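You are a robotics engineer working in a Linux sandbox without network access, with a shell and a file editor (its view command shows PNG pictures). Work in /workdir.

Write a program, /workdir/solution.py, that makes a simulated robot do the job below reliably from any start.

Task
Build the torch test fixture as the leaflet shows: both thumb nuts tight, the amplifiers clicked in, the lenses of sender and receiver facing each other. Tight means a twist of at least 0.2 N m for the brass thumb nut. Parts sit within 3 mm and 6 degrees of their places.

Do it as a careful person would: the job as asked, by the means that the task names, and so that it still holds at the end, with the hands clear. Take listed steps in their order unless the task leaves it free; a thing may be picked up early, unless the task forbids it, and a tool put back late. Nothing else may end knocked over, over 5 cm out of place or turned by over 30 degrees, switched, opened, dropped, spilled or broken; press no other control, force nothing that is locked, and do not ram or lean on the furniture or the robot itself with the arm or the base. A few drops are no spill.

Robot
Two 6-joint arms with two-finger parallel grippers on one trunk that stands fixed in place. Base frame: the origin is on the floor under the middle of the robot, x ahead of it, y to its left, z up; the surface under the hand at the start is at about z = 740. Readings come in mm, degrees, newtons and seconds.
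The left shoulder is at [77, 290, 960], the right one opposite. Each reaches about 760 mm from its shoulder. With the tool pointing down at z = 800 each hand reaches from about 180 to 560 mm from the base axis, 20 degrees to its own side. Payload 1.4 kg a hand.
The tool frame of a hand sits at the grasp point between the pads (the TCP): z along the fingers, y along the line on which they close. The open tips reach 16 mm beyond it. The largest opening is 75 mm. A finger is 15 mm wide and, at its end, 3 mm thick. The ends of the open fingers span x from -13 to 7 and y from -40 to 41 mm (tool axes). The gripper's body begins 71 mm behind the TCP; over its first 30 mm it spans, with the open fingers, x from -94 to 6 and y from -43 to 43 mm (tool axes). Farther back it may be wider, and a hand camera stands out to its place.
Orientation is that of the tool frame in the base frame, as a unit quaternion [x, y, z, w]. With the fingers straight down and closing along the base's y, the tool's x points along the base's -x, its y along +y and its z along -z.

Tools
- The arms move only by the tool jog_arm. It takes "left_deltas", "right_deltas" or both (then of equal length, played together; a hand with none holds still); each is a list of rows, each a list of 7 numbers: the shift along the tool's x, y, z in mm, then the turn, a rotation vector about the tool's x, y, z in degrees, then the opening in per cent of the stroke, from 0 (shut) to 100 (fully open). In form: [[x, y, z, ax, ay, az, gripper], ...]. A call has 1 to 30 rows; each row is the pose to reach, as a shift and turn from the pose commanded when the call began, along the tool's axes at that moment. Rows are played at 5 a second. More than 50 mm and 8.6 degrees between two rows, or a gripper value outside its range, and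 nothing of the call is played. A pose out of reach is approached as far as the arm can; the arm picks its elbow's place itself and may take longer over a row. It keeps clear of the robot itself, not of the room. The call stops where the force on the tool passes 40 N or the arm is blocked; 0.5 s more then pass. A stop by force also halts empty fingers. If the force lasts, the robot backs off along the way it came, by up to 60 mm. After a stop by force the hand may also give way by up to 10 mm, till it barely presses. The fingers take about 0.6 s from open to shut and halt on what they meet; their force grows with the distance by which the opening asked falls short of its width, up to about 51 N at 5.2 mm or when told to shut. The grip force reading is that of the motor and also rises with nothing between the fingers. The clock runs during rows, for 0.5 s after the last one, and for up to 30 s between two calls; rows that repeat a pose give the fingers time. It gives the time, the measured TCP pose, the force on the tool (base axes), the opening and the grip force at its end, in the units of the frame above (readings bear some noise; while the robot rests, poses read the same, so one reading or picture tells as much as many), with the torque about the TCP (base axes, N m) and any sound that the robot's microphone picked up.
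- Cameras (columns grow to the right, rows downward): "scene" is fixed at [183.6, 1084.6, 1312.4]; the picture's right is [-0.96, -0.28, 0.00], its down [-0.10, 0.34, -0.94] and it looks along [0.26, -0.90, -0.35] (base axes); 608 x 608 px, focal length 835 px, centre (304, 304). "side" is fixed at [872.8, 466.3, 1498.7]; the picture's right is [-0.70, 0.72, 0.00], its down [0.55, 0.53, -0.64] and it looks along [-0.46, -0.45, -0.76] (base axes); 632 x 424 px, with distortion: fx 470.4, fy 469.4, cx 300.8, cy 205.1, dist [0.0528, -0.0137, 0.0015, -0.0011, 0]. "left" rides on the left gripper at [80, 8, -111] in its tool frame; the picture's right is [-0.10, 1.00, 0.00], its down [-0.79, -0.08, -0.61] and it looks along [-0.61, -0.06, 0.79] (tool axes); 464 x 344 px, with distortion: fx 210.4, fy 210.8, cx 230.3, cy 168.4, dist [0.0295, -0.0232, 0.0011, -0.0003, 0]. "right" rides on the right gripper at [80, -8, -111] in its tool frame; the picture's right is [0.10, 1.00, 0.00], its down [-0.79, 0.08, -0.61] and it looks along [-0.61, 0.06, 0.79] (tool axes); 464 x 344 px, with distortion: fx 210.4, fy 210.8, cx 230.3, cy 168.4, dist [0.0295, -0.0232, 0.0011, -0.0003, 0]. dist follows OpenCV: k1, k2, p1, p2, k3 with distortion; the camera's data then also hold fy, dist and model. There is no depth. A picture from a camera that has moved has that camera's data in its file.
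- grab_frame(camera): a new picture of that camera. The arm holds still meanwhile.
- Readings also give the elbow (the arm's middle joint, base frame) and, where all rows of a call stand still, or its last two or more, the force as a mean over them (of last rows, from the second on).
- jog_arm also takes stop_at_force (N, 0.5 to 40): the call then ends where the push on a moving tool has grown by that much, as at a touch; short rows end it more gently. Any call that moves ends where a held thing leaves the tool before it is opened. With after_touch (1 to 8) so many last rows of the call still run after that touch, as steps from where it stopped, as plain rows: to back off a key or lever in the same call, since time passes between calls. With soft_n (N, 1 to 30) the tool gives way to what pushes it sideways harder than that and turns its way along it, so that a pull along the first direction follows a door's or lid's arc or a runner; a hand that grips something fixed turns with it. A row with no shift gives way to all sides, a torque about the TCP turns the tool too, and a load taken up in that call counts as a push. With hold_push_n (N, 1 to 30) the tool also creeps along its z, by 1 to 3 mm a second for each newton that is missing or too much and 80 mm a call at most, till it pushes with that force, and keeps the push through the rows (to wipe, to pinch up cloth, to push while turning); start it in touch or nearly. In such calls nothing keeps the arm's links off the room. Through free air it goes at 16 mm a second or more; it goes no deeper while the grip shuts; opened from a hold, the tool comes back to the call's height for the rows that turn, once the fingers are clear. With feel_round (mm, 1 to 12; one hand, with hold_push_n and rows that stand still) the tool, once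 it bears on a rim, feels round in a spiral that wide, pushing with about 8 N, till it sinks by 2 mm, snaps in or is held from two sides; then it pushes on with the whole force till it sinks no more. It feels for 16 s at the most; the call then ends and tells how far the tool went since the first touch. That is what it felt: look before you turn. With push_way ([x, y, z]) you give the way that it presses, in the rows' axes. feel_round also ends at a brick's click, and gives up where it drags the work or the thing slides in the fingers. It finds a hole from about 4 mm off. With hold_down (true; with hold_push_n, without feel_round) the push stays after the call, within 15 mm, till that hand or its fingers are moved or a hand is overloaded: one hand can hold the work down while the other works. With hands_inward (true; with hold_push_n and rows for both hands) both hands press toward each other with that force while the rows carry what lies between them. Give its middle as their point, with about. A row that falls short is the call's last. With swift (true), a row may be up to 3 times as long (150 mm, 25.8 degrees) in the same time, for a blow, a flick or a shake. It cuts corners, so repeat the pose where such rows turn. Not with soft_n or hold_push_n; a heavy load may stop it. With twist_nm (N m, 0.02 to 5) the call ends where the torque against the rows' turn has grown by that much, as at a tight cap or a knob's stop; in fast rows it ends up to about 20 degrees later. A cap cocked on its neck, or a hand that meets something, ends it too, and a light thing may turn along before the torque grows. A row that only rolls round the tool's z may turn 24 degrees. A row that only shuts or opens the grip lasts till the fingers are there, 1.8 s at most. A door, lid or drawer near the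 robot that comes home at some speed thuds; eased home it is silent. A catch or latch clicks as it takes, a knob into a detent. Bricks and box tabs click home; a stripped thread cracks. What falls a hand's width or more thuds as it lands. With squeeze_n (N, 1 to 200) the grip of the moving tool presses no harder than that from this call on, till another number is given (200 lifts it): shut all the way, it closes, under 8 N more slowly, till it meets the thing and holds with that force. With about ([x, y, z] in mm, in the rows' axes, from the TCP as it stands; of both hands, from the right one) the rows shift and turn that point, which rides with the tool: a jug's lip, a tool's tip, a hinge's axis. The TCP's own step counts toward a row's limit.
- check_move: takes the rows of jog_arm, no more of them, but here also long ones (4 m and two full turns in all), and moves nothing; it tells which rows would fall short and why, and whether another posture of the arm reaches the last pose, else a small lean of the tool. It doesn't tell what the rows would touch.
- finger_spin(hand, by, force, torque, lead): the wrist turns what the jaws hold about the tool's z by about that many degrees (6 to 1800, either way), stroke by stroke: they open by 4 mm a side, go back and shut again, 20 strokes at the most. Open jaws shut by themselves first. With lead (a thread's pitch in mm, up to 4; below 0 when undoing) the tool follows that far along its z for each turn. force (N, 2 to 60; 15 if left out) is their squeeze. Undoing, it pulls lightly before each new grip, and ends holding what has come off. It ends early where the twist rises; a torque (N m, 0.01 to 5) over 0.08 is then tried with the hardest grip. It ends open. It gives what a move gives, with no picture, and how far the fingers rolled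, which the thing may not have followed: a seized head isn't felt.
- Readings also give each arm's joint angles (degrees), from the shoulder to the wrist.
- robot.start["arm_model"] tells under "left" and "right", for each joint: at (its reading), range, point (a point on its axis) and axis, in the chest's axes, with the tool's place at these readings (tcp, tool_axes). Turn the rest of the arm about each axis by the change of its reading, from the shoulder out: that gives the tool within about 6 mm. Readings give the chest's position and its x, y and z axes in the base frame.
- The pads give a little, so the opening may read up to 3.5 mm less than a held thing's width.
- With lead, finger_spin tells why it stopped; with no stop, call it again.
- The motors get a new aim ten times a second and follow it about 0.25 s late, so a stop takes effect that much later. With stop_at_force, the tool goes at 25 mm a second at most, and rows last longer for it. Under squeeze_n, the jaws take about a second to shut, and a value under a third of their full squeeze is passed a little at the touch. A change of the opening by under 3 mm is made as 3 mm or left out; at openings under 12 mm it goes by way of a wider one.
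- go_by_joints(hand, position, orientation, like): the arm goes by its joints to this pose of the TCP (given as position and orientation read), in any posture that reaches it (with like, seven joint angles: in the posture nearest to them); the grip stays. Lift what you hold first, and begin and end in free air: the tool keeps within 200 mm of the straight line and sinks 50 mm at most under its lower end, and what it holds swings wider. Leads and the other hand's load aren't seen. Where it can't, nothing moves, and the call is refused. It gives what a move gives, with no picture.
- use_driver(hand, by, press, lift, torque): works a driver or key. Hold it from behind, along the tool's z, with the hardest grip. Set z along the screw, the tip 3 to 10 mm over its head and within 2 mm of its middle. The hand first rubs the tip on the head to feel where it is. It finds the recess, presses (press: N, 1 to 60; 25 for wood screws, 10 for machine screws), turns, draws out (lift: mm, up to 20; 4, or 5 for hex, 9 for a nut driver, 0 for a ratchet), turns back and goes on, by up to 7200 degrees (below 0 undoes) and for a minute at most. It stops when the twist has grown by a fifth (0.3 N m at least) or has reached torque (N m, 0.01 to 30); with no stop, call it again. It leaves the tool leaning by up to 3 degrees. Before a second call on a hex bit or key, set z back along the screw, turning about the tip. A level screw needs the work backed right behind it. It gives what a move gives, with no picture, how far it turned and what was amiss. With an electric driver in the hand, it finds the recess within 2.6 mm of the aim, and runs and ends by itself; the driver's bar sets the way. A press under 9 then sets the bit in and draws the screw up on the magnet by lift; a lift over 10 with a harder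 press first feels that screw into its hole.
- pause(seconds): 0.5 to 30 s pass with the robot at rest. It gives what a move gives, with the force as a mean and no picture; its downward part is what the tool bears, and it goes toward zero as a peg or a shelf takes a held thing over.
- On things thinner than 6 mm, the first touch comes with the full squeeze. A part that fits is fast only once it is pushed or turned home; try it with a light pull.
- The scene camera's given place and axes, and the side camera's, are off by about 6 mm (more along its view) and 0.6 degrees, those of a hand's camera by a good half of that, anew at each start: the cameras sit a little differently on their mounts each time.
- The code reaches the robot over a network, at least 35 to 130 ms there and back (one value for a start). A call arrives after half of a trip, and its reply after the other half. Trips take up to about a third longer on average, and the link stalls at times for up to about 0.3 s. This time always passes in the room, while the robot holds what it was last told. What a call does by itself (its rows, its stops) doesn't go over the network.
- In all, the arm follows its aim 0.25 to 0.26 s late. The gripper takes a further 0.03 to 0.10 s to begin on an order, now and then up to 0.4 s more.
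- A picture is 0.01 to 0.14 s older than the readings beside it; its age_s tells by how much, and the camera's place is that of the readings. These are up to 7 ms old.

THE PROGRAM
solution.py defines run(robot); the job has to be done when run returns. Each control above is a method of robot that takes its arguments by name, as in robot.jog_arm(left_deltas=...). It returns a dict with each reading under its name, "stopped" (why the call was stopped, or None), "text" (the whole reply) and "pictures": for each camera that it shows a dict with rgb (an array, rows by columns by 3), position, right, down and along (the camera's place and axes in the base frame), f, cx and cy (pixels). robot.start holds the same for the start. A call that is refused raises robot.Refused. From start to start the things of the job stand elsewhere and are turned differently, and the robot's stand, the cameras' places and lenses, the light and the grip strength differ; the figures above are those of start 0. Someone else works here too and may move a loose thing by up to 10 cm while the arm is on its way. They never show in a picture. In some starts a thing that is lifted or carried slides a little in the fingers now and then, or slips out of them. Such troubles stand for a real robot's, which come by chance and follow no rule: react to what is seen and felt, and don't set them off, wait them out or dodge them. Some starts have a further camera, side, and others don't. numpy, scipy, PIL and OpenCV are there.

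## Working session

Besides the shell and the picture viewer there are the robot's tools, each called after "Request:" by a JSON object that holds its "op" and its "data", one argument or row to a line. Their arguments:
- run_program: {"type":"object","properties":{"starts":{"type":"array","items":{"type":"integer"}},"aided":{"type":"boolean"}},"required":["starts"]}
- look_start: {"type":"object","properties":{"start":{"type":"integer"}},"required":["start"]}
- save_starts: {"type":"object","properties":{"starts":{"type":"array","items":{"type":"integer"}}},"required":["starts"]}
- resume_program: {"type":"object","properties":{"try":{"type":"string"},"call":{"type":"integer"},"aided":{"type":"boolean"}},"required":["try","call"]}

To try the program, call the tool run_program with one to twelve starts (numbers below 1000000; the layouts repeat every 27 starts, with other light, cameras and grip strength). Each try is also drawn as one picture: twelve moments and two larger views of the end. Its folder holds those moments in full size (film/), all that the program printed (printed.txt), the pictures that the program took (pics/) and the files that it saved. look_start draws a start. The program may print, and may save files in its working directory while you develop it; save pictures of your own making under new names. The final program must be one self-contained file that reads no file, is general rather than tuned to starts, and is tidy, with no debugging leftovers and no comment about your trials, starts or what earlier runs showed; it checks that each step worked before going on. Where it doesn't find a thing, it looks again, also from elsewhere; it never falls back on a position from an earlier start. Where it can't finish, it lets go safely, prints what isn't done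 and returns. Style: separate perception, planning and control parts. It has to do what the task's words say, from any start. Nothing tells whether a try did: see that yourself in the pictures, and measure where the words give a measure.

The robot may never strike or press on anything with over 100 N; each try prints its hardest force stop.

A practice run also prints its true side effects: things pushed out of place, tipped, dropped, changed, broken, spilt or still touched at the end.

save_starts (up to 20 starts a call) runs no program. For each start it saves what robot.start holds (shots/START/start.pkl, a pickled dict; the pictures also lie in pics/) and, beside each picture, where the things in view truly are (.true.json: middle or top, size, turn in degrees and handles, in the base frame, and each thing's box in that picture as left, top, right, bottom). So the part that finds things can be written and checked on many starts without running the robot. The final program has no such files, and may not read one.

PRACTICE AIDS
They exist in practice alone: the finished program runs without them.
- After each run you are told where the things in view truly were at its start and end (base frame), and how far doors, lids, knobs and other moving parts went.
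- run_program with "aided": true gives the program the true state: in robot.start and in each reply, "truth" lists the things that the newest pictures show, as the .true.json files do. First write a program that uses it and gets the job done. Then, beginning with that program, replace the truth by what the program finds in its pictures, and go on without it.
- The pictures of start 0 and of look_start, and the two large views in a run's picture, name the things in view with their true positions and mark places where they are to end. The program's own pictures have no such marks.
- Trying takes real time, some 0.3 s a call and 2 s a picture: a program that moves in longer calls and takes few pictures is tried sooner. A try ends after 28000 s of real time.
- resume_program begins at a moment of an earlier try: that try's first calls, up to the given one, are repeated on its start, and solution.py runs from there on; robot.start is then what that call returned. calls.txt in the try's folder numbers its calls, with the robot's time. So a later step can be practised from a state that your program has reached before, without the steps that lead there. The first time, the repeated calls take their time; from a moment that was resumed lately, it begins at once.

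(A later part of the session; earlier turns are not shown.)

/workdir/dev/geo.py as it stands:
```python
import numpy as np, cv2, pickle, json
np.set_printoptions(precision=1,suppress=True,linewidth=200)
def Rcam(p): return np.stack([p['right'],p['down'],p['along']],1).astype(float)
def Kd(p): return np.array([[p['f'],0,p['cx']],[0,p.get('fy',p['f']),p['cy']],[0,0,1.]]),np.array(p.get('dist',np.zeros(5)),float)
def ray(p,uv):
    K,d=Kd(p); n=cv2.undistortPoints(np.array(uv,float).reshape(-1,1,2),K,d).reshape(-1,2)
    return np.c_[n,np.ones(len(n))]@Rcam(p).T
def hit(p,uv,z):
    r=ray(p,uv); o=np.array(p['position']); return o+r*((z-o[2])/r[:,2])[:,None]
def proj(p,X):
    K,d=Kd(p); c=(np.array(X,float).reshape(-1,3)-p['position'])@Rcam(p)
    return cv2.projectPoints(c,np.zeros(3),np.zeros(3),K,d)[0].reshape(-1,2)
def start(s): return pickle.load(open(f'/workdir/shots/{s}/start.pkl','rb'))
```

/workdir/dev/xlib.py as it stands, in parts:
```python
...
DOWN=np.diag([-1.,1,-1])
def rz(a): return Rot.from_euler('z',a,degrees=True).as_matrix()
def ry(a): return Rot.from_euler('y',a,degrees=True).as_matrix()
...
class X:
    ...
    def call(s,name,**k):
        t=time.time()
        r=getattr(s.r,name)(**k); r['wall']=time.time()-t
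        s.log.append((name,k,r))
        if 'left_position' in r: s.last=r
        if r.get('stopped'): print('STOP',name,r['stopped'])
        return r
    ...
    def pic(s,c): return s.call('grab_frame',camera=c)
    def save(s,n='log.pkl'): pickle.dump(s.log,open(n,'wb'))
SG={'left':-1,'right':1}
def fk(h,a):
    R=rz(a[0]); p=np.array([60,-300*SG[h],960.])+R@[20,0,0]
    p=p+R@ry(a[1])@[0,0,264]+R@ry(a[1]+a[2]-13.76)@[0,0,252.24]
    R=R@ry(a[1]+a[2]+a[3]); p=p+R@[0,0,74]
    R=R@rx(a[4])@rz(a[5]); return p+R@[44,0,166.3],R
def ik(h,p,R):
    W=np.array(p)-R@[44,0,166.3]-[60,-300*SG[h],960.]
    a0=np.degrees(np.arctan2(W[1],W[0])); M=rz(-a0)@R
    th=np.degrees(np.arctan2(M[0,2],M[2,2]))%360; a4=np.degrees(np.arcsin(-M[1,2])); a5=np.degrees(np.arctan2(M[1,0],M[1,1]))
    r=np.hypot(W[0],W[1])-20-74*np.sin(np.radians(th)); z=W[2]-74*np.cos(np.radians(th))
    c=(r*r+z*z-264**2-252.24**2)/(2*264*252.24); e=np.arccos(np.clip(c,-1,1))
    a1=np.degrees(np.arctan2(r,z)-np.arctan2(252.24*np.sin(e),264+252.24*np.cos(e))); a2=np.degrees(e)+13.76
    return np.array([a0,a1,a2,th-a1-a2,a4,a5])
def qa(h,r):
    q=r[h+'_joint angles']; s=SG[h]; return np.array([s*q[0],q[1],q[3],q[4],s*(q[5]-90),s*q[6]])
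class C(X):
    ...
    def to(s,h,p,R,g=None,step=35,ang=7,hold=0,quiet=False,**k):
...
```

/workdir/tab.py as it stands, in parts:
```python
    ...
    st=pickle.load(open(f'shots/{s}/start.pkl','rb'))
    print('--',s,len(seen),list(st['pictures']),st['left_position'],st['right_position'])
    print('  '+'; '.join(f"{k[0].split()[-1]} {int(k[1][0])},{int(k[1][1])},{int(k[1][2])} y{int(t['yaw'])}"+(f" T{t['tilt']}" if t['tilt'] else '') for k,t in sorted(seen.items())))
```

Request:
{"op": "run_program", "data": {
  "starts": [3,4,5],
  "aided": true
}}

```text
start 3: the program ran to its end; ended at 35 s after 23 calls; force stops 0; side effects: none; picture: runs/006_start3/film.png
truly, at the start (base frame, mm): buffer middle [603.0, -27.0, 750.0], turned 107.0 degrees; buffer middle [394.0, 215.0, 758.0], turned 89.0 degrees; buffer middle [433.0, 143.0, 758.0], turned -59.0 degrees; buffer middle [298.0, 167.0, 750.0], turned -47.0 degrees; nest plate middle [360.0, -40.0, 764.0], turned -90.0 degrees; barrel holder middle [575.0, 224.0, 784.0], turned 92.0 degrees; head nest middle [312.0, 102.0, 762.0], turned 28.0 degrees; setting gauge middle [325.0, -179.0, 794.0], turned -21.0 degrees; acrylic post middle [576.0, -328.0, 781.0], turned 140.0 degrees; beam sender middle [387.0, -326.0, 761.0], turned -3.0 degrees; acrylic post middle [427.0, -282.0, 781.0], turned 28.0 degrees; beam receiver middle [533.0, -262.0, 761.0], turned 0.0 degrees; brass thumb nut middle [404.0, 98.0, 757.0], turned -169.0 degrees; brass thumb nut middle [502.0, 242.0, 757.0], turned -121.0 degrees; fibre amplifier middle [304.0, -272.0, 754.0], turned -163.0 degrees; fibre amplifier middle [487.0, -306.0, 755.0], turned 156.0 degrees
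truly, at the end (base frame, mm): buffer middle [603.0, -27.0, 750.0], turned 107.0 degrees; buffer middle [394.0, 215.0, 758.0], turned 89.0 degrees; buffer middle [433.0, 143.0, 758.0], turned -59.0 degrees; buffer middle [298.0, 167.0, 750.0], turned -47.0 degrees; nest plate middle [360.0, -40.0, 764.0], turned -90.0 degrees; barrel holder middle [575.0, 224.0, 784.0], turned 92.0 degrees; head nest middle [312.0, 102.0, 762.0], turned 28.0 degrees; setting gauge middle [325.0, -179.0, 794.0], turned -21.0 degrees; acrylic post middle [576.0, -328.0, 781.0], turned 140.0 degrees; beam sender middle [387.0, -326.0, 761.0], turned -3.0 degrees; acrylic post middle [427.0, -282.0, 781.0], turned 28.0 degrees; beam receiver middle [533.0, -262.0, 761.0], turned 0.0 degrees; brass thumb nut middle [404.0, 98.0, 757.0], turned -169.0 degrees; brass thumb nut middle [502.0, 242.0, 757.0], turned -121.0 degrees; fibre amplifier middle [304.0, -272.0, 754.0], turned -163.0 degrees; fibre amplifier middle [487.0, -306.0, 755.0], turned 156.0 degrees
1798170521.3494687
right [ 300. -380. 1000.] err [-5.3  4.7  1.5] dq [ 0.3 -0.8  0.6  0.8 -0.1  2. ] F [-3.2, 1.2, -1.4] t 2.0
skip [-25.4  69.9  13.8  96.3  -0.  -25.4]
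skip [-28.6  75.1  13.8  91.1  -0.  -28.6]
skip [-36.5  76.4  13.8  89.9  -0.  -36.5]
skip [-40.1  73.5  13.8  92.7  -0.  -40.1]
skip [-36.8  74.6  13.8  91.7  -0.   23.2]
skip [-33.7  74.   13.8  92.3  -0.  -93.7]
skip [-34.3  77.7  13.8 105.3  11.1 -32.7]
skip [-32.   68.9  13.8  97.4  -0.  -32. ]
skip [-14.4  73.5  13.8  92.7  -0.  -14.4]
skip [16.3 73.7 13.8 92.5 -0.  16.3]
skip [25.9 74.8 13.8 91.5 -0.  25.9]
skip [ 22.9  76.4  13.8 108.4  -7.6  21.6]
skip [21.1 66.9 13.8 99.3 -0.  21.1]
skip [ 1.1 73.  13.8 93.2 -0.   1.1]
1798170543.3733544

start 4: the program ran to its end; ended at 43 s after 31 calls; force stops 0; side effects: none; picture: runs/006_start4/film.png
truly, at the start (base frame, mm): buffer middle [241.0, 82.0, 747.0], turned 86.0 degrees; buffer middle [365.0, 360.0, 758.0], turned -117.0 degrees; buffer middle [563.0, 298.0, 747.0], turned 92.0 degrees; buffer middle [520.0, 422.0, 747.0], turned -18.0 degrees; nest plate middle [310.0, 110.0, 764.0], turned -90.0 degrees; barrel holder middle [458.0, 399.0, 784.0], turned 114.0 degrees; head nest middle [346.0, 260.0, 762.0], turned -76.0 degrees; setting gauge middle [304.0, -171.0, 794.0], turned -77.0 degrees; acrylic post middle [389.0, -161.0, 781.0], turned 11.0 degrees; beam sender middle [451.0, -155.0, 761.0], turned -85.0 degrees; acrylic post middle [289.0, -102.0, 781.0], turned 161.0 degrees; beam receiver middle [559.0, -114.0, 753.0], turned 140.0 degrees; brass thumb nut middle [554.0, 181.0, 749.0], turned -164.0 degrees; brass thumb nut middle [304.0, 327.0, 757.0], turned 122.0 degrees; fibre amplifier middle [247.0, -45.0, 752.0], turned 132.0 degrees; fibre amplifier middle [374.0, 58.0, 755.0], turned 110.0 degrees
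truly, at the end (base frame, mm): buffer middle [241.0, 82.0, 747.0], turned 86.0 degrees; buffer middle [365.0, 360.0, 758.0], turned -117.0 degrees; buffer middle [563.0, 298.0, 747.0], turned 92.0 degrees; buffer middle [520.0, 422.0, 747.0], turned -18.0 degrees; nest plate middle [310.0, 110.0, 764.0], turned -90.0 degrees; barrel holder middle [458.0, 399.0, 784.0], turned 114.0 degrees; head nest middle [346.0, 260.0, 762.0], turned -76.0 degrees; setting gauge middle [304.0, -171.0, 794.0], turned -77.0 degrees; acrylic post middle [389.0, -161.0, 781.0], turned 11.0 degrees; beam sender middle [451.0, -155.0, 761.0], turned -85.0 degrees; acrylic post middle [289.0, -102.0, 781.0], turned 161.0 degrees; beam receiver middle [559.0, -114.0, 753.0], turned 140.0 degrees; brass thumb nut middle [554.0, 181.0, 749.0], turned -164.0 degrees; brass thumb nut middle [304.0, 327.0, 757.0], turned 122.0 degrees; fibre amplifier middle [247.0, -45.0, 752.0], turned 132.0 degrees; fibre amplifier middle [374.0, 58.0, 755.0], turned 110.0 degrees
1798170521.3578148
right [ 300. -380. 1000.] err [-1.2  1.2 -1.8] dq [ 0.2 -0.7  1.2 -0.9  0.5  1.8] F [-5.9, 1.4, -4.2] t 2.6
skip [-26.4  73.2  13.8  93.   -0.  -26.4]
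skip [-23.   64.8  34.7  99.1   7.7 -21.7]
skip [-21.   64.7  13.8 101.5  -0.  -21. ]
skip [32.9 74.2 13.8 92.  -0.  32.9]
skip [40.8 75.8 13.8 90.5 -0.  40.8]
skip [ 41.7  73.8  13.8  92.4  -0.  -18.3]
skip [38.7 73.1 13.8 93.1 -0.  98.7]
skip [ 38.8  77.   13.8 105.  -12.4  37. ]
skip [36.1 67.9 13.8 98.4 -0.  36.1]
skip [17.9 72.2 13.8 94.  -0.  17.9]
1798170549.026737

start 5: the program ran to its end; ended at 52 s after 39 calls; force stops 0; side effects: none; picture: runs/006_start5/film.png
truly, at the start (base frame, mm): buffer middle [313.0, 143.0, 758.0], turned -109.0 degrees; buffer middle [214.0, 239.0, 758.0], turned -99.0 degrees; buffer middle [348.0, 222.0, 758.0], turned -124.0 degrees; buffer middle [310.0, 183.0, 758.0], turned -102.0 degrees; nest plate middle [260.0, 10.0, 764.0], turned -90.0 degrees; barrel holder middle [412.0, 246.0, 784.0], turned -69.0 degrees; head nest middle [224.0, 155.0, 762.0], turned 146.0 degrees; setting gauge middle [227.0, -240.0, 794.0], turned -35.0 degrees; acrylic post middle [485.0, -185.0, 781.0], turned 57.0 degrees; beam sender middle [219.0, -119.0, 761.0], turned 110.0 degrees; acrylic post middle [374.0, -189.0, 781.0], turned 66.0 degrees; beam receiver middle [395.0, -274.0, 761.0], turned -10.0 degrees; brass thumb nut middle [499.0, -18.0, 750.0], turned -7.0 degrees; brass thumb nut middle [532.0, 288.0, 749.0], turned -134.0 degrees; fibre amplifier middle [319.0, -115.0, 755.0], turned 124.0 degrees; fibre amplifier middle [322.0, 41.0, 755.0], turned -88.0 degrees
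truly, at the end (base frame, mm): buffer middle [313.0, 143.0, 758.0], turned -109.0 degrees; buffer middle [214.0, 239.0, 758.0], turned -99.0 degrees; buffer middle [348.0, 222.0, 758.0], turned -124.0 degrees; buffer middle [310.0, 183.0, 758.0], turned -102.0 degrees; nest plate middle [260.0, 10.0, 764.0], turned -90.0 degrees; barrel holder middle [412.0, 246.0, 784.0], turned -69.0 degrees; head nest middle [224.0, 155.0, 762.0], turned 146.0 degrees; setting gauge middle [227.0, -240.0, 794.0], turned -35.0 degrees; acrylic post middle [485.0, -185.0, 781.0], turned 57.0 degrees; beam sender middle [219.0, -119.0, 761.0], turned 110.0 degrees; acrylic post middle [374.0, -189.0, 781.0], turned 66.0 degrees; beam receiver middle [395.0, -274.0, 761.0], turned -10.0 degrees; brass thumb nut middle [499.0, -18.0, 750.0], turned -7.0 degrees; brass thumb nut middle [532.0, 288.0, 749.0], turned -134.0 degrees; fibre amplifier middle [319.0, -115.0, 755.0], turned 124.0 degrees; fibre amplifier middle [322.0, 41.0, 755.0], turned -88.0 degrees
1798170521.3369336
right [ 300. -380. 1000.] err [-6.8  4.4 -2.8] dq [ 0.5 -0.6  1.5  0.3  0.4  2.2] F [-4.6, 1.1, -3.4] t 2.6
skip [-38.6  73.6  13.8  92.7  -0.  -38.6]
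skip [-36.1  67.   30.2  99.2  11.6 -34.4]
skip [-33.2  64.8  13.8 101.5  -0.  -33.2]
skip [35.9 67.5 25.  87.5 -0.  35.9]
skip [ 33.1  58.5  46.7  91.8 -10.8  31.5]
skip [ 30.4  64.1  13.8 102.2  -0.   30.4]
1798170555.8251064
```

```bash
cd /workdir; ls runs
```

```text
003_start12
004_start6
005_start6
006_start3
006_start4
006_start5
```

```bash
cd /workdir; cat >> dev/geo.py <<'E'
def pics(run,cam=None):
    L=pickle.load(open(f'/workdir/runs/{run}/log.pkl','rb')); out=[]; last=None
    for n,k,r in L:
        if 'left_position' in r: last=r
        for c,p in r.get('pictures',{}).items():
            if cam is None or c in cam: out.append(dict(p,cam=c,read=last,truth=r.get('truth')))
    return out
def sheet(ims,cols,fn,scale=1,crop=None):
    ims=[i['rgb'] if isinstance(i,dict) else i for i in ims]
    if crop: ims=[i[crop[1]:crop[3],crop[0]:crop[2]] for i in ims]
    if scale!=1: ims=[cv2.resize(i,None,fx=scale,fy=scale,interpolation=cv2.INTER_CUBIC if scale>1 else cv2.INTER_AREA) for i in ims]
    h=max(i.shape[0] for i in ims); w=max(i.shape[1] for i in ims); rows=-(-len(ims)//cols)
    W=np.zeros((rows*h,cols*w,3),np.uint8)
    for k,i in enumerate(ims):
        i=np.ascontiguousarray(i if i.ndim==3 else np.dstack([i]*3)).astype(np.uint8).copy(); cv2.putText(i,str(k),(2,12),0,0.45,(255,0,255),1)
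        W[k//cols*h:k//cols*h+i.shape[0],k%cols*w:k%cols*w+i.shape[1]]=i
    cv2.imwrite('/workdir/v/'+fn+'.png',W[...,::-1])
E
python3 -c "
import sys; sys.path.insert(0,'dev')
from geo import *
P=pics('006_start5',('left','right'))[2:]
sheet(P,4,'a',crop=(0,0,464,280))
"
```

```text
(no output)
```

View /workdir/v/a.png

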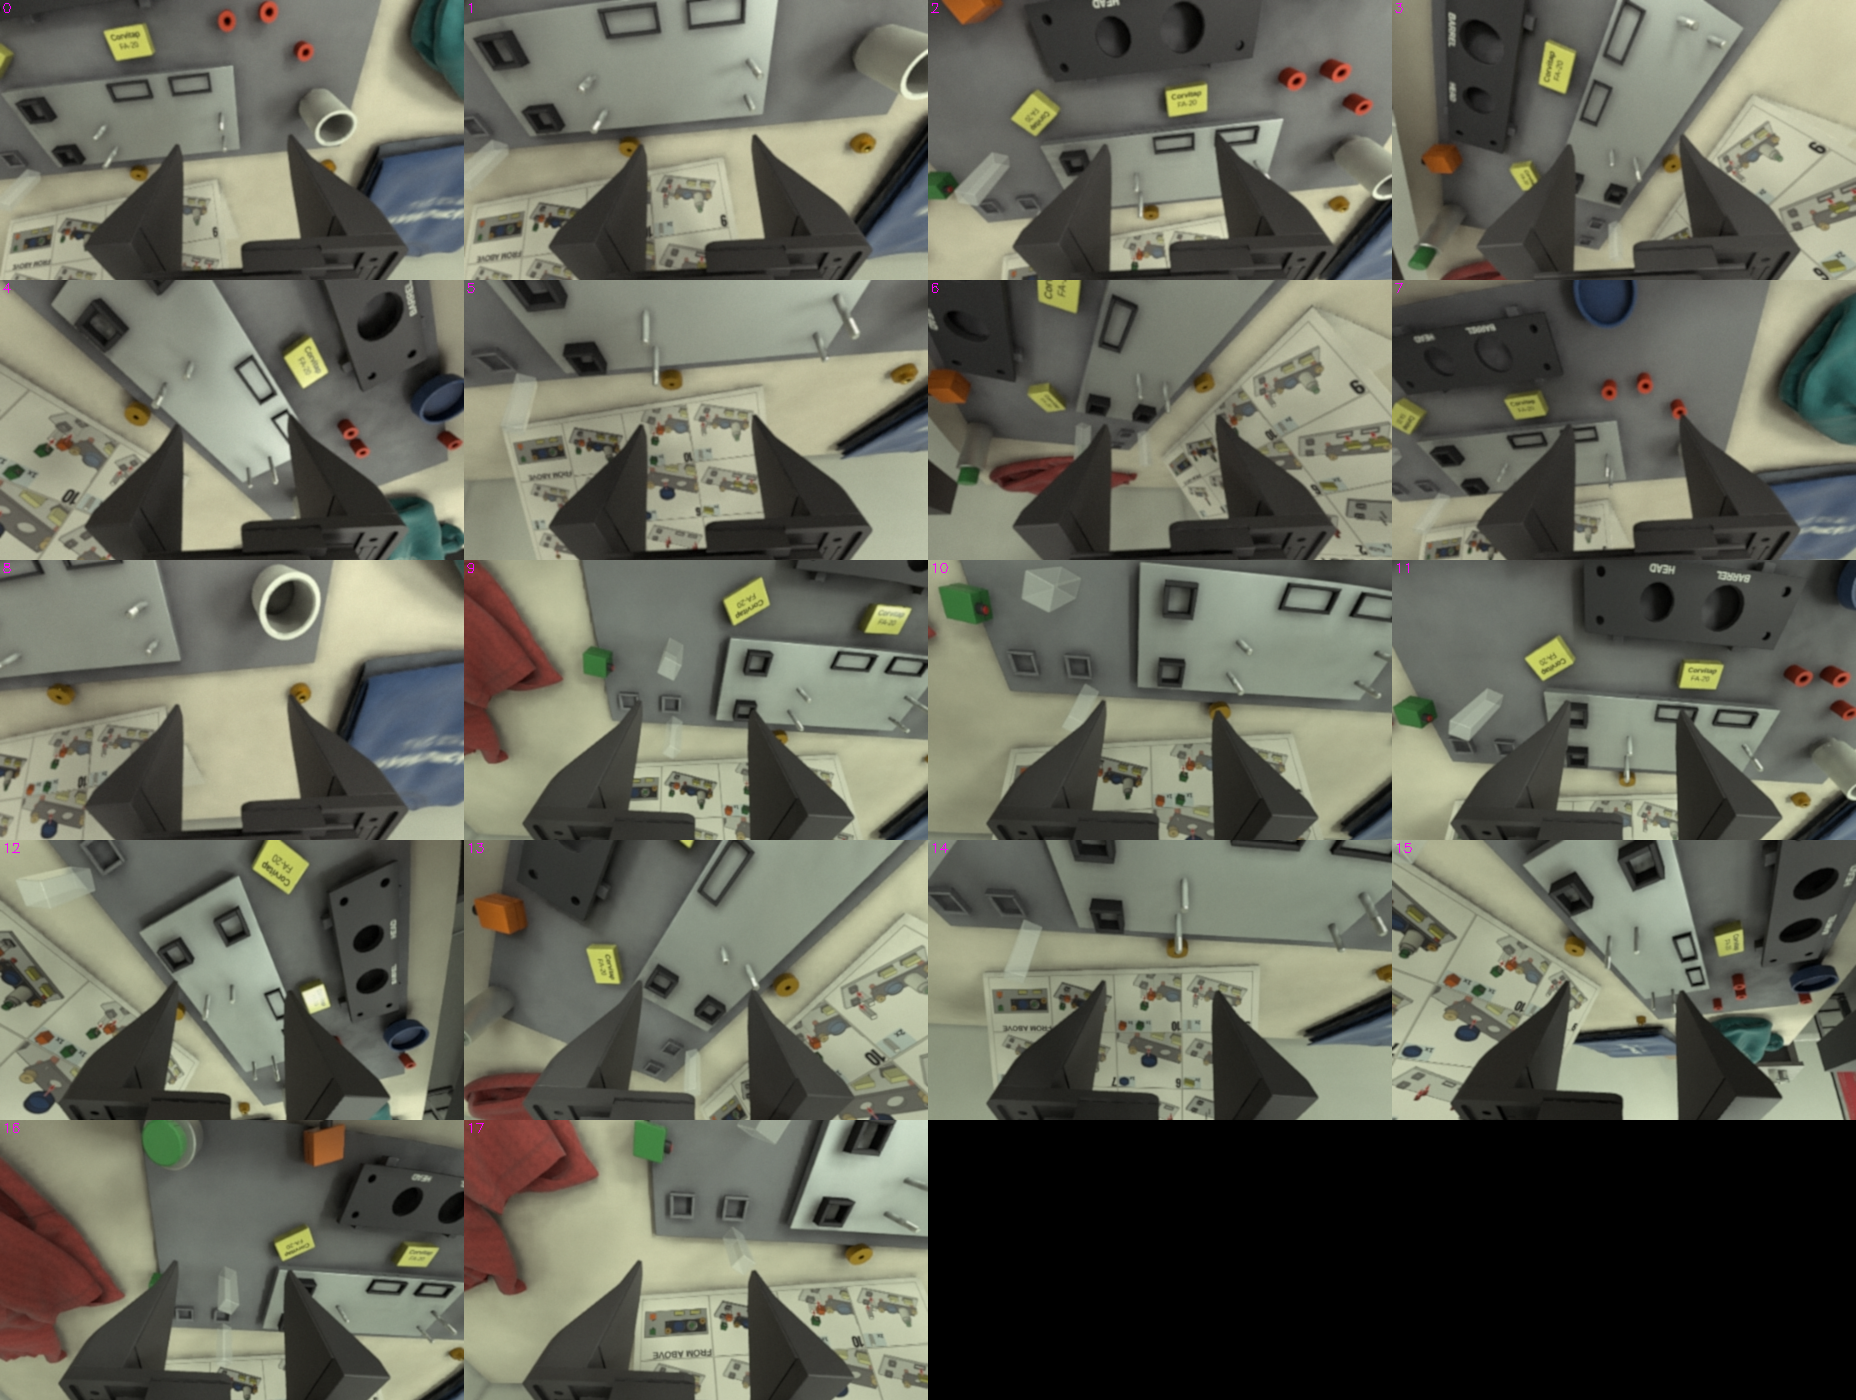

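```bash
cd /workdir; python3 -c "
import sys; sys.path.insert(0,'dev')
from geo import *
from xlib import *
for run in ('006_start5','006_start3'):
  L=pickle.load(open(f'runs/{run}/log.pkl','rb')); prev={h:qa(h,L[0][2]) for h in SG}
  for n,k,r in L:
    if 'dq' in r:
        h,p,R=r['cmd']; q=qa(h,r); print(h[0],'mv',np.round(q-prev[h]).astype(int),'dq',r['dq'],'fk-read',fk(h,q)[0]-r[h+'_position'],r[h+'_contact_force'],r[h+'_moment']); prev[h]=q
P=pics('006_start5',('left','right'))[2:]
sheet([P[10]['rgb'][:170],P[11]['rgb'][:170],P[14]['rgb'][:170]],1,'a',3.2)
"
```

```text
r mv [-59 -12  19  -5   1 -57] dq [ 0.5 -0.6  1.5  0.3  0.4  2.2] fk-read [0.  0.4 0.2] [-4.6, 1.1, -3.4] [0.05, 0.07, -0.05]
l mv [-10  18 -10  -7   0 -10] dq [ 0.5 -1.8  1.6  0.7 -0.3  0.9] fk-read [0.2 0.3 0. ] [-7.6, 4.5, -1.2] [0.05, 0.11, -0.07]
l mv [ -4  20 -26   4   0  -4] dq [ 0.4 -1.4  1.9 -1.8 -0.2  0.8] fk-read [ 0.1 -0.2  0.3] [-10.3, 6.3, -2.3] [0.01, -0.05, -0.08]
l mv [-15 -11  21  -8   0 -14] dq [ 0.1  1.8 -0.5  0.7 -0.1  0.9] fk-read [ 0.   0.2 -0.2] [7.7, -7.5, -1.1] [0.04, 0.05, -0.06]
l mv [  4   5 -12   4   0  62] dq [-0.3 -1.6  1.4 -1.  -0.2 -0.9] fk-read [ 0.1  0.1 -0.1] [-9.7, 6.0, -1.7] [-0.04, -0.05, 0.05]
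l mv [   4   -2    7   -2    0 -114] dq [-0.   2.1 -0.9  0.8 -0.1  1.2] fk-read [ 0.1 -0.4  0.1] [8.3, -5.3, -0.4] [0.05, 0.07, -0.07]
l mv [ -7  -8  11 -26 -19  55] dq [ 0.4  2.1 -1.3  1.4  0.9 -1. ] fk-read [-0.3  0.  -0. ] [7.3, -7.1, -0.2] [0.0, 0.11, 0.06]
l mv [  7 -13  19 -13  30  61] dq [-0.5  1.6 -0.7 -1.1 -1.  -1.3] fk-read [ 0.3 -0.   0.2] [6.3, -6.5, -1.7] [0.0, -0.07, 0.11]
l mv [  9  -8   8  28 -11 -46] dq [-0.6  1.2 -0.9 -0.7  0.7  0.9] fk-read [ 0.  -0.2 -0. ] [5.6, -4.3, -0.6] [-0.1, -0.04, -0.1]
l mv [ 14  30 -46  15   0  12] dq [-0.6 -1.4  1.9 -1.8  0.4 -0.9] fk-read [-0.  -0.1  0.1] [-11.2, 0.9, -1.7] [-0.06, -0.08, 0.1]
l mv [ 27 -36  25  11   0  26] dq [-0.7  0.9 -0.8 -1.3  0.  -2. ] fk-read [0.2 0.2 0.5] [6.0, 0.4, 3.1] [-0.06, -0.15, 0.09]
r mv [ 36  22  -7 -16  -1  34] dq [-0.2 -0.9  0.9  0.7 -0.3 -1. ] fk-read [ 0.   0.1 -0. ] [-7.2, -2.6, -1.1] [-0.03, 0.04, 0.05]
r mv [  4  18 -23   4   0   5] dq [-0.6 -0.6  0.1 -0.1 -0.4 -1. ] fk-read [-0.3  0.1 -0.3] [-9.2, -5.6, -1.8] [0.04, -0.04, 0.06]
r mv [ 15 -11  22  -8   0  15] dq [-0.1  2.2 -1.9  1.4 -0.6 -1. ] fk-read [-0.2  0.   0.1] [6.3, 5.5, 0.4] [0.01, 0.08, 0.08]
r mv [ -4   5 -10   3   0 -62] dq [ 0.3 -1.2  1.  -0.6 -0.5  1. ] fk-read [-0.   0.2  0.1] [-9.1, -5.3, -1.8] [0.04, -0.01, -0.07]
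r mv [ -4  -1   6  -2   0 114] dq [ 0.1  2.1 -1.2  0.7 -0.5 -1. ] fk-read [-0.5 -0.  -0.3] [8.0, 5.3, -0.8] [0.0, 0.06, 0.06]
r mv [  7  -8  12 -27  18 -54] dq [-0.3  2.  -1.4  1.4 -1.   1.3] fk-read [ 0.1 -0.2  0.5] [7.8, 5.5, 1.0] [0.06, 0.12, -0.06]
r mv [ -8 -12  16 -10 -31 -62] dq [ 0.4  1.5 -0.8 -1.1  1.1  1. ] fk-read [ 0.3 -0.3 -0.1] [6.1, 4.8, -0.5] [-0.03, -0.09, -0.12]
r mv [-11  -7   7  27  13  44] dq [ 0.2  1.3 -1.  -0.6 -0.6 -0.9] fk-read [0.1 0.1 0. ] [5.7, 2.8, -0.6] [0.11, -0.04, 0.07]
r mv [-12  30 -46  14   0 -11] dq [ 0.2 -2.1  2.8 -2.  -0.4  0.9] fk-read [-0.   0.1  0.1] [-9.0, -1.1, -1.1] [0.06, -0.06, -0.09]
r mv [-24 -35  22  13   0 -23] dq [-0.1  0.5 -1.1 -0.8  0.1  1.6] fk-read [-0.1 -0.1  0. ] [4.8, -0.8, 3.6] [0.01, -0.12, -0.09]
r mv [-41  -2   8  -5   1 -38] dq [ 0.3 -0.8  0.6  0.8 -0.1  2. ] fk-read [-0.1  0.2  0.2] [-3.2, 1.2, -1.4] [0.04, 0.07, -0.11]
l mv [ -4  40 -48 -17 -17  -2] dq [ 0.3 -1.2  1.6 -0.9  1.  -0.3] fk-read [-0.2 -0.1 -0.4] [-4.6, 4.2, -0.8] [-0.1, -0.01, 0.0]
l mv [  6 -17  36 -20  30  59] dq [-0.2  2.  -0.2 -0.5 -0.8 -1. ] fk-read [ 0.2  0.1 -0.1] [6.6, -4.4, -0.8] [0.06, -0.01, 0.11]
l mv [  7  -9  13  23 -12 -48] dq [-0.3  1.8 -0.4 -1.1  0.6  0.7] fk-read [-0.5 -0.5  0.1] [7.8, -4.7, -1.3] [-0.1, -0.03, -0.07]
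l mv [ 42 -30  14  17  -1  39] dq [-0.   1.1  1.3 -1.4  0.  -1.9] fk-read [ 0.   0.1 -0.2] [-0.4, 0.7, -3.3] [-0.07, -0.09, 0.11]
r mv [ 26  44 -42  -4   0  24] dq [-0.1 -1.2  1.2 -0.9 -0.5 -0.9] fk-read [-0.3  0.1 -0.1] [-12.9, -3.3, -3.2] [0.05, -0.1, 0.09]
r mv [17 -2 13 -9  0 16] dq [ 0.   1.9 -0.6  0.7 -0.7 -1.3] fk-read [-0.4 -0.3 -0. ] [10.2, 5.4, 0.3] [0.04, 0.11, 0.11]
r mv [ -2  10 -23  10   0 -60] dq [ 0.4 -1.9  1.8 -1.2 -0.6  1.2] fk-read [-0.3 -0.3  0.2] [-10.5, -4.0, -2.4] [0.07, -0.03, -0.08]
r mv [ -4  -2   7  -3   0 114] dq [ 0.2  2.2 -1.3  1.  -0.6 -1.3] fk-read [ 0.4 -0.2  0.4] [13.5, 6.3, 0.5] [0.04, 0.13, 0.09]
r mv [  6 -15  26 -38  13 -55] dq [-0.3  2.  -1.   1.2 -0.8  1.1] fk-read [-0.  -0.1 -0.2] [10.4, 5.3, 0.4] [0.08, 0.13, -0.05]
r mv [ -8  -8  12  -3 -31 -62] dq [ 0.3  1.6 -0.4 -1.6  1.2  1.4] fk-read [ 0.4 -0.2  0.4] [9.3, 2.2, -1.2] [-0.02, -0.08, -0.1]
r mv [-10  -5   6  23  18  43] dq [ 0.1  1.3 -0.6 -0.8 -0.9 -1.3] fk-read [-0.2 -0.1 -0.2] [8.0, 0.5, 0.3] [0.08, -0.07, 0.15]
r mv [-23 -22   1  21   0 -20] dq [ 0.1  1.   1.2 -1.6 -0.4  1.7] fk-read [ 0.2 -0.3 -0.2] [-1.0, 0.8, -3.6] [0.07, -0.14, -0.11]
```

View /workdir/v/a.png

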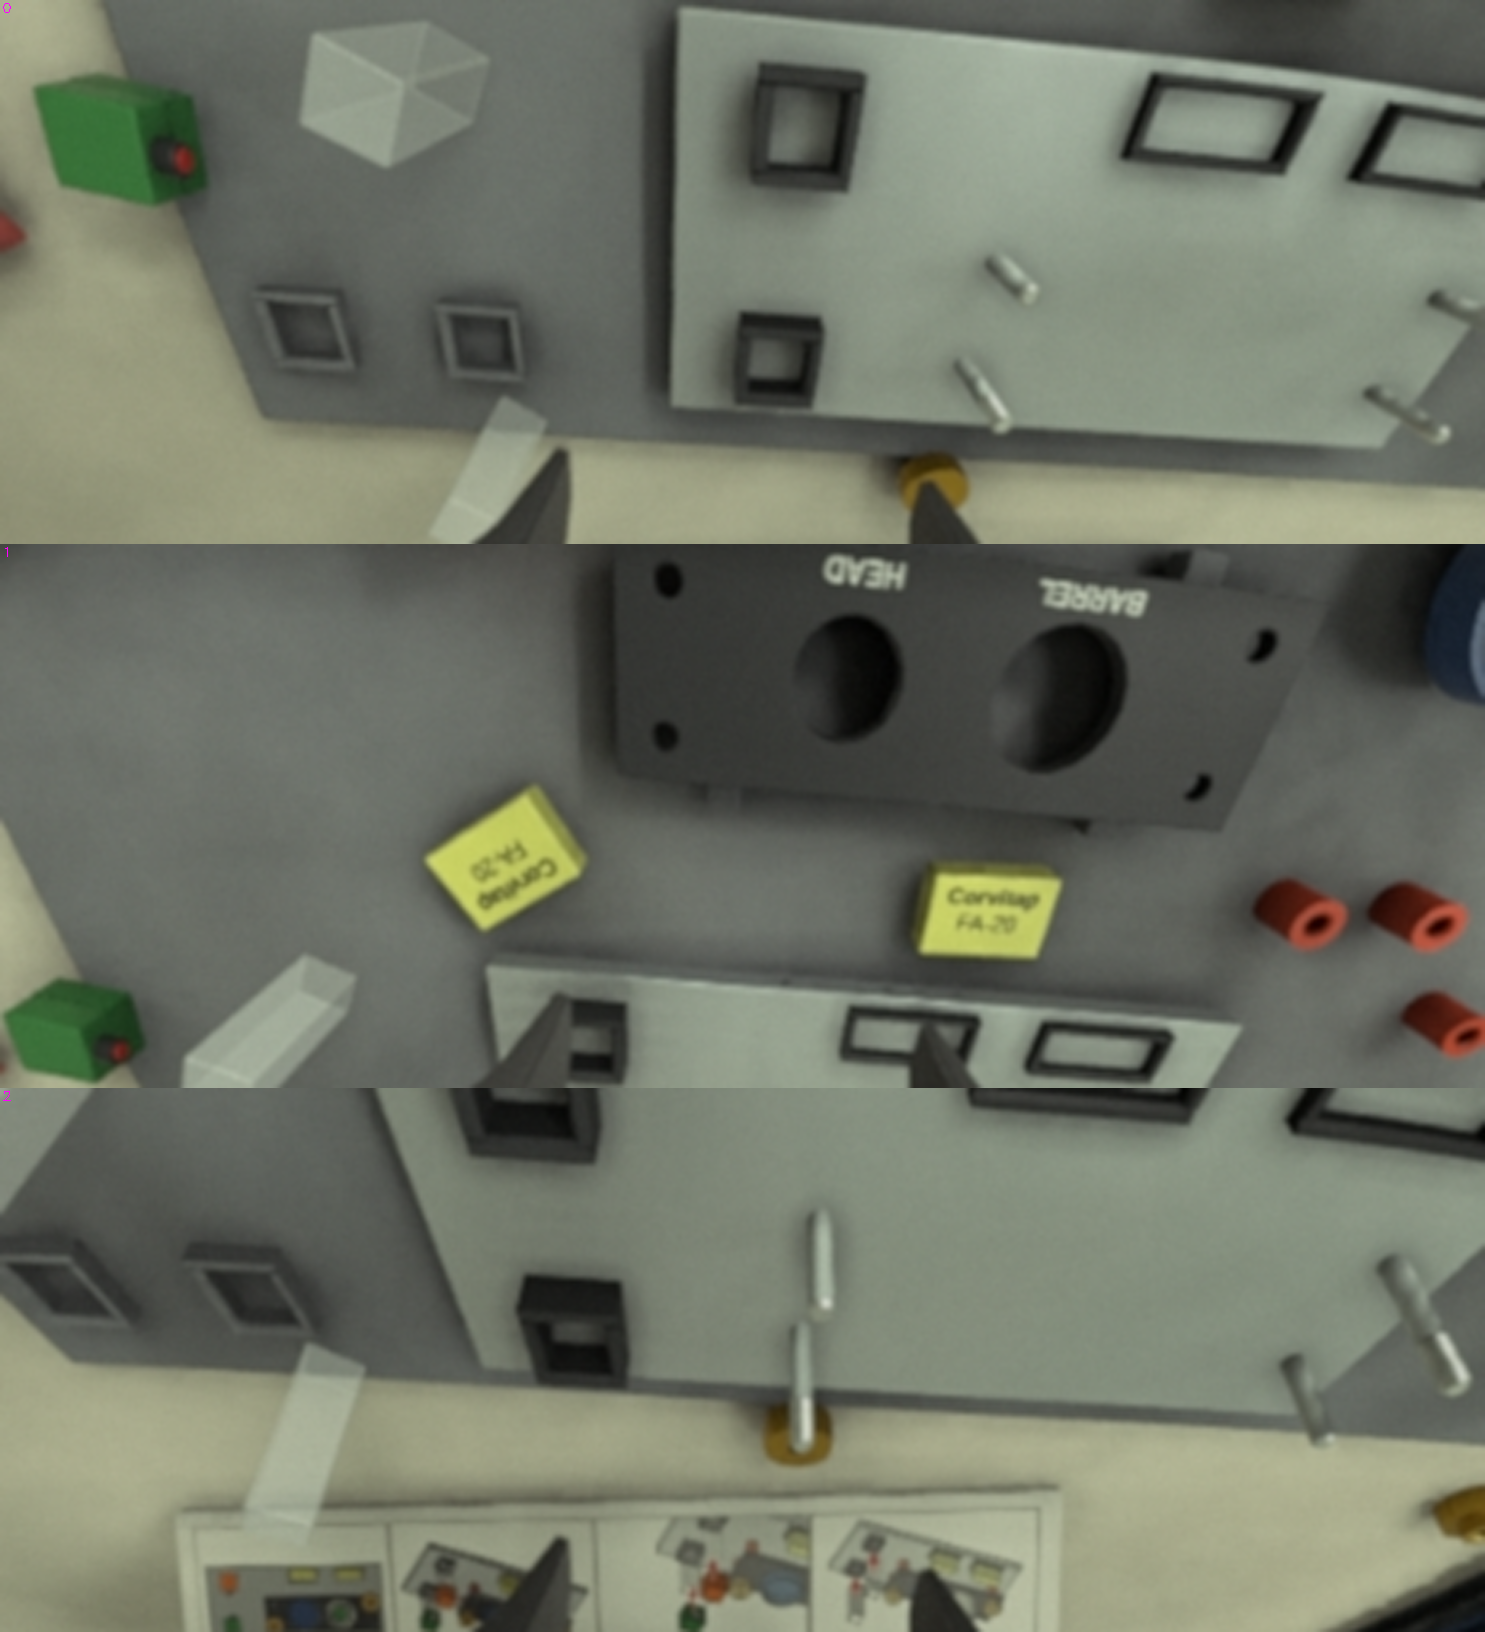

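```bash
cd /workdir; cat > dev/a1.py <<'E'
import sys; sys.path.insert(0,'/workdir/dev')
from geo import *
from xlib import *
from scipy.optimize import least_squares
def corners(t):
    s=np.array(t['size'])/2; c=np.array([[i,j,k] for i in(-1,1) for j in(-1,1) for k in(-1,1)])*s
    return c@rz(t['yaw']).T+t['centre']
def moved(p,x):
    R=Rot.from_rotvec(x[3:],degrees=True).as_matrix()@Rcam(p)
    return dict(p,position=p['position']+x[:3],right=R[:,0],down=R[:,1],along=R[:,2])
def fit(p):
    T=[t for t in p['truth'] if t['tilt']==0 and t['box'][0]>1 and t['box'][1]>1 and t['box'][2]<p['rgb'].shape[1]-2 and t['box'][3]<135+1000*(p['cam'] in('scene','side'))]
    if len(T)<3: return None,0,len(T)
    def res(x):
        q=moved(p,x); o=[]
        for t in T:
            uv=proj(q,corners(t)); b=np.array(t['box']); o+=list((uv.min(0)+uv.max(0))/2-(b[:2]+b[2:])/2)
        return np.r_[o,x[:3]*0.05]
    r=least_squares(res,np.zeros(6),loss='soft_l1'); return r.x,np.abs(r.fun).mean(),len(T)
if __name__=='__main__':
  P=pics('006_start5')
  for i,p in enumerate(P): print(i,p['cam'],*fit(p))
  p=P[4+11]; im=cv2.resize(p['rgb'],None,fx=3,fy=3,interpolation=cv2.INTER_CUBIC)
  for t in p['truth']:
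    b=np.array(t['box'])*3; cv2.rectangle(im,tuple(map(int,b[:2])),tuple(map(int,b[2:])),(255,0,255)); cv2.circle(im,tuple(map(int,proj(p,t['centre'])[0]*3)),3,(0,255,255))
  sheet([im[:600]],1,'a')
E
python3 dev/a1.py
```

```text
Traceback (most recent call last):
  File "/workdir/dev/a1.py", line 22, in <module>
    for i,p in enumerate(P): print(i,p['cam'],*fit(p))
                                               ~~~^^^
  File "/workdir/dev/a1.py", line 12, in fit
    T=[t for t in p['truth'] if t['tilt']==0 and t['box'][0]>1 and t['box'][1]>1 and t['box'][2]<p['rgb'].shape[1]-2 and t['box'][3]<135+1000*(p['cam'] in('scene','side'))]
                                                 ~^^^^^^^
KeyError: 'box'
```

View /workdir/v/a.png

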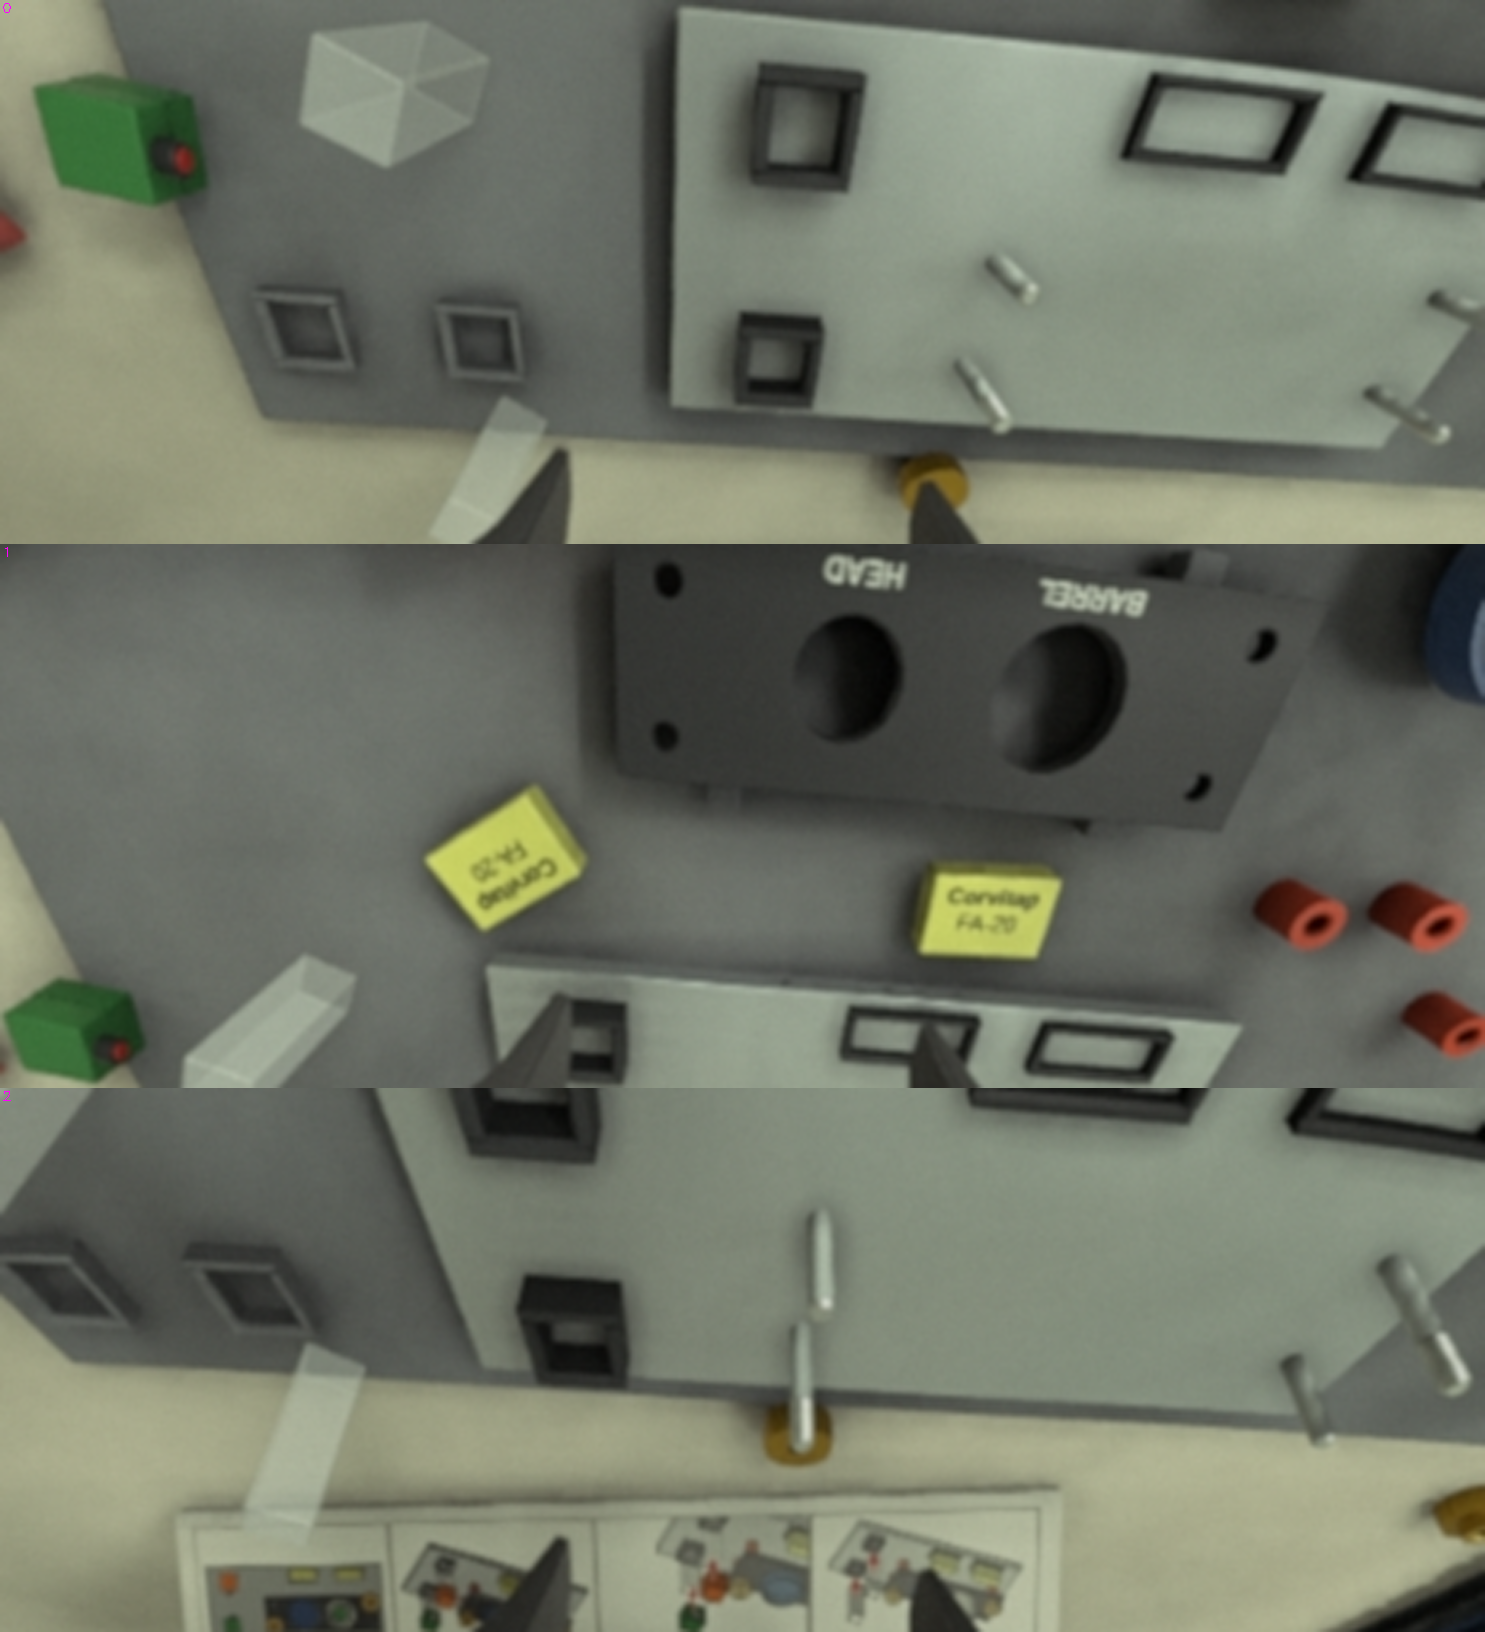

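```bash
cd /workdir
cat > dev/e1.py <<'E'
def run(robot):
    x=C(robot)
    print(robot.start['truth'][0])
    x.to('right',[300,-380,1000],DOWN)
    h='left'
    x.to(h,[560,150,900],ry(-35)@DOWN)
    q0=ik(h,*x.cmd[h]); m=np.array([0.3,1,1,0.7,0.5,0.7])
    for a in list(np.arange(0,4.1,0.4))+list(np.arange(3.6,-4.1,-0.4))+list(np.arange(-3.6,0.1,0.4)):
        r=x.to(h,*fk(h,q0+m*a*[1,1,-1,1,1,1]),quiet=True); r['tag']='step'
    for i in range(3): x.call('pause',seconds=2)['tag']='pause'
    x.to(h,[420,150,1000],ry(-75)@DOWN)
    for g in (100,75,50,25,10,0):
        x.to(h,*x.cmd[h],g=g,hold=3,quiet=True); x.pic(h)['tag']='open'
    for tilt in (0,35):
        R=ry(-tilt)@DOWN
        x.to(h,[415,50,850],R)
        x.to(h,[415,50,795],R)
        for z in range(790,700,-6):
            r=x.to(h,[415,50,z],R,quiet=True); r['tag']='press'
            if r['stopped']: break
        x.pic('scene')
        x.to(h,[415,50,850],R)
    x.to(h,[300,200,1000],DOWN,g=100)
    for yaw,tilt,g in ((0,0,100),(0,0,0),(-90,0,0),(-90,0,100),(90,0,100),(90,0,0)):
        x.to(h,[330,150,960],rz(yaw)@DOWN,g=g,hold=3,quiet=True)
        x.to('right',[330,-70,1010],rz(90)@ry(-35)@DOWN,quiet=True)
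        x.pic('right')['tag']='view'; x.pic('scene')['tag']='view'
    x.save()
E
cat dev/xlib.py dev/e1.py > solution.py; cat > bin_note <<'E'
E
rm bin_note
```

```text
(no output)
```

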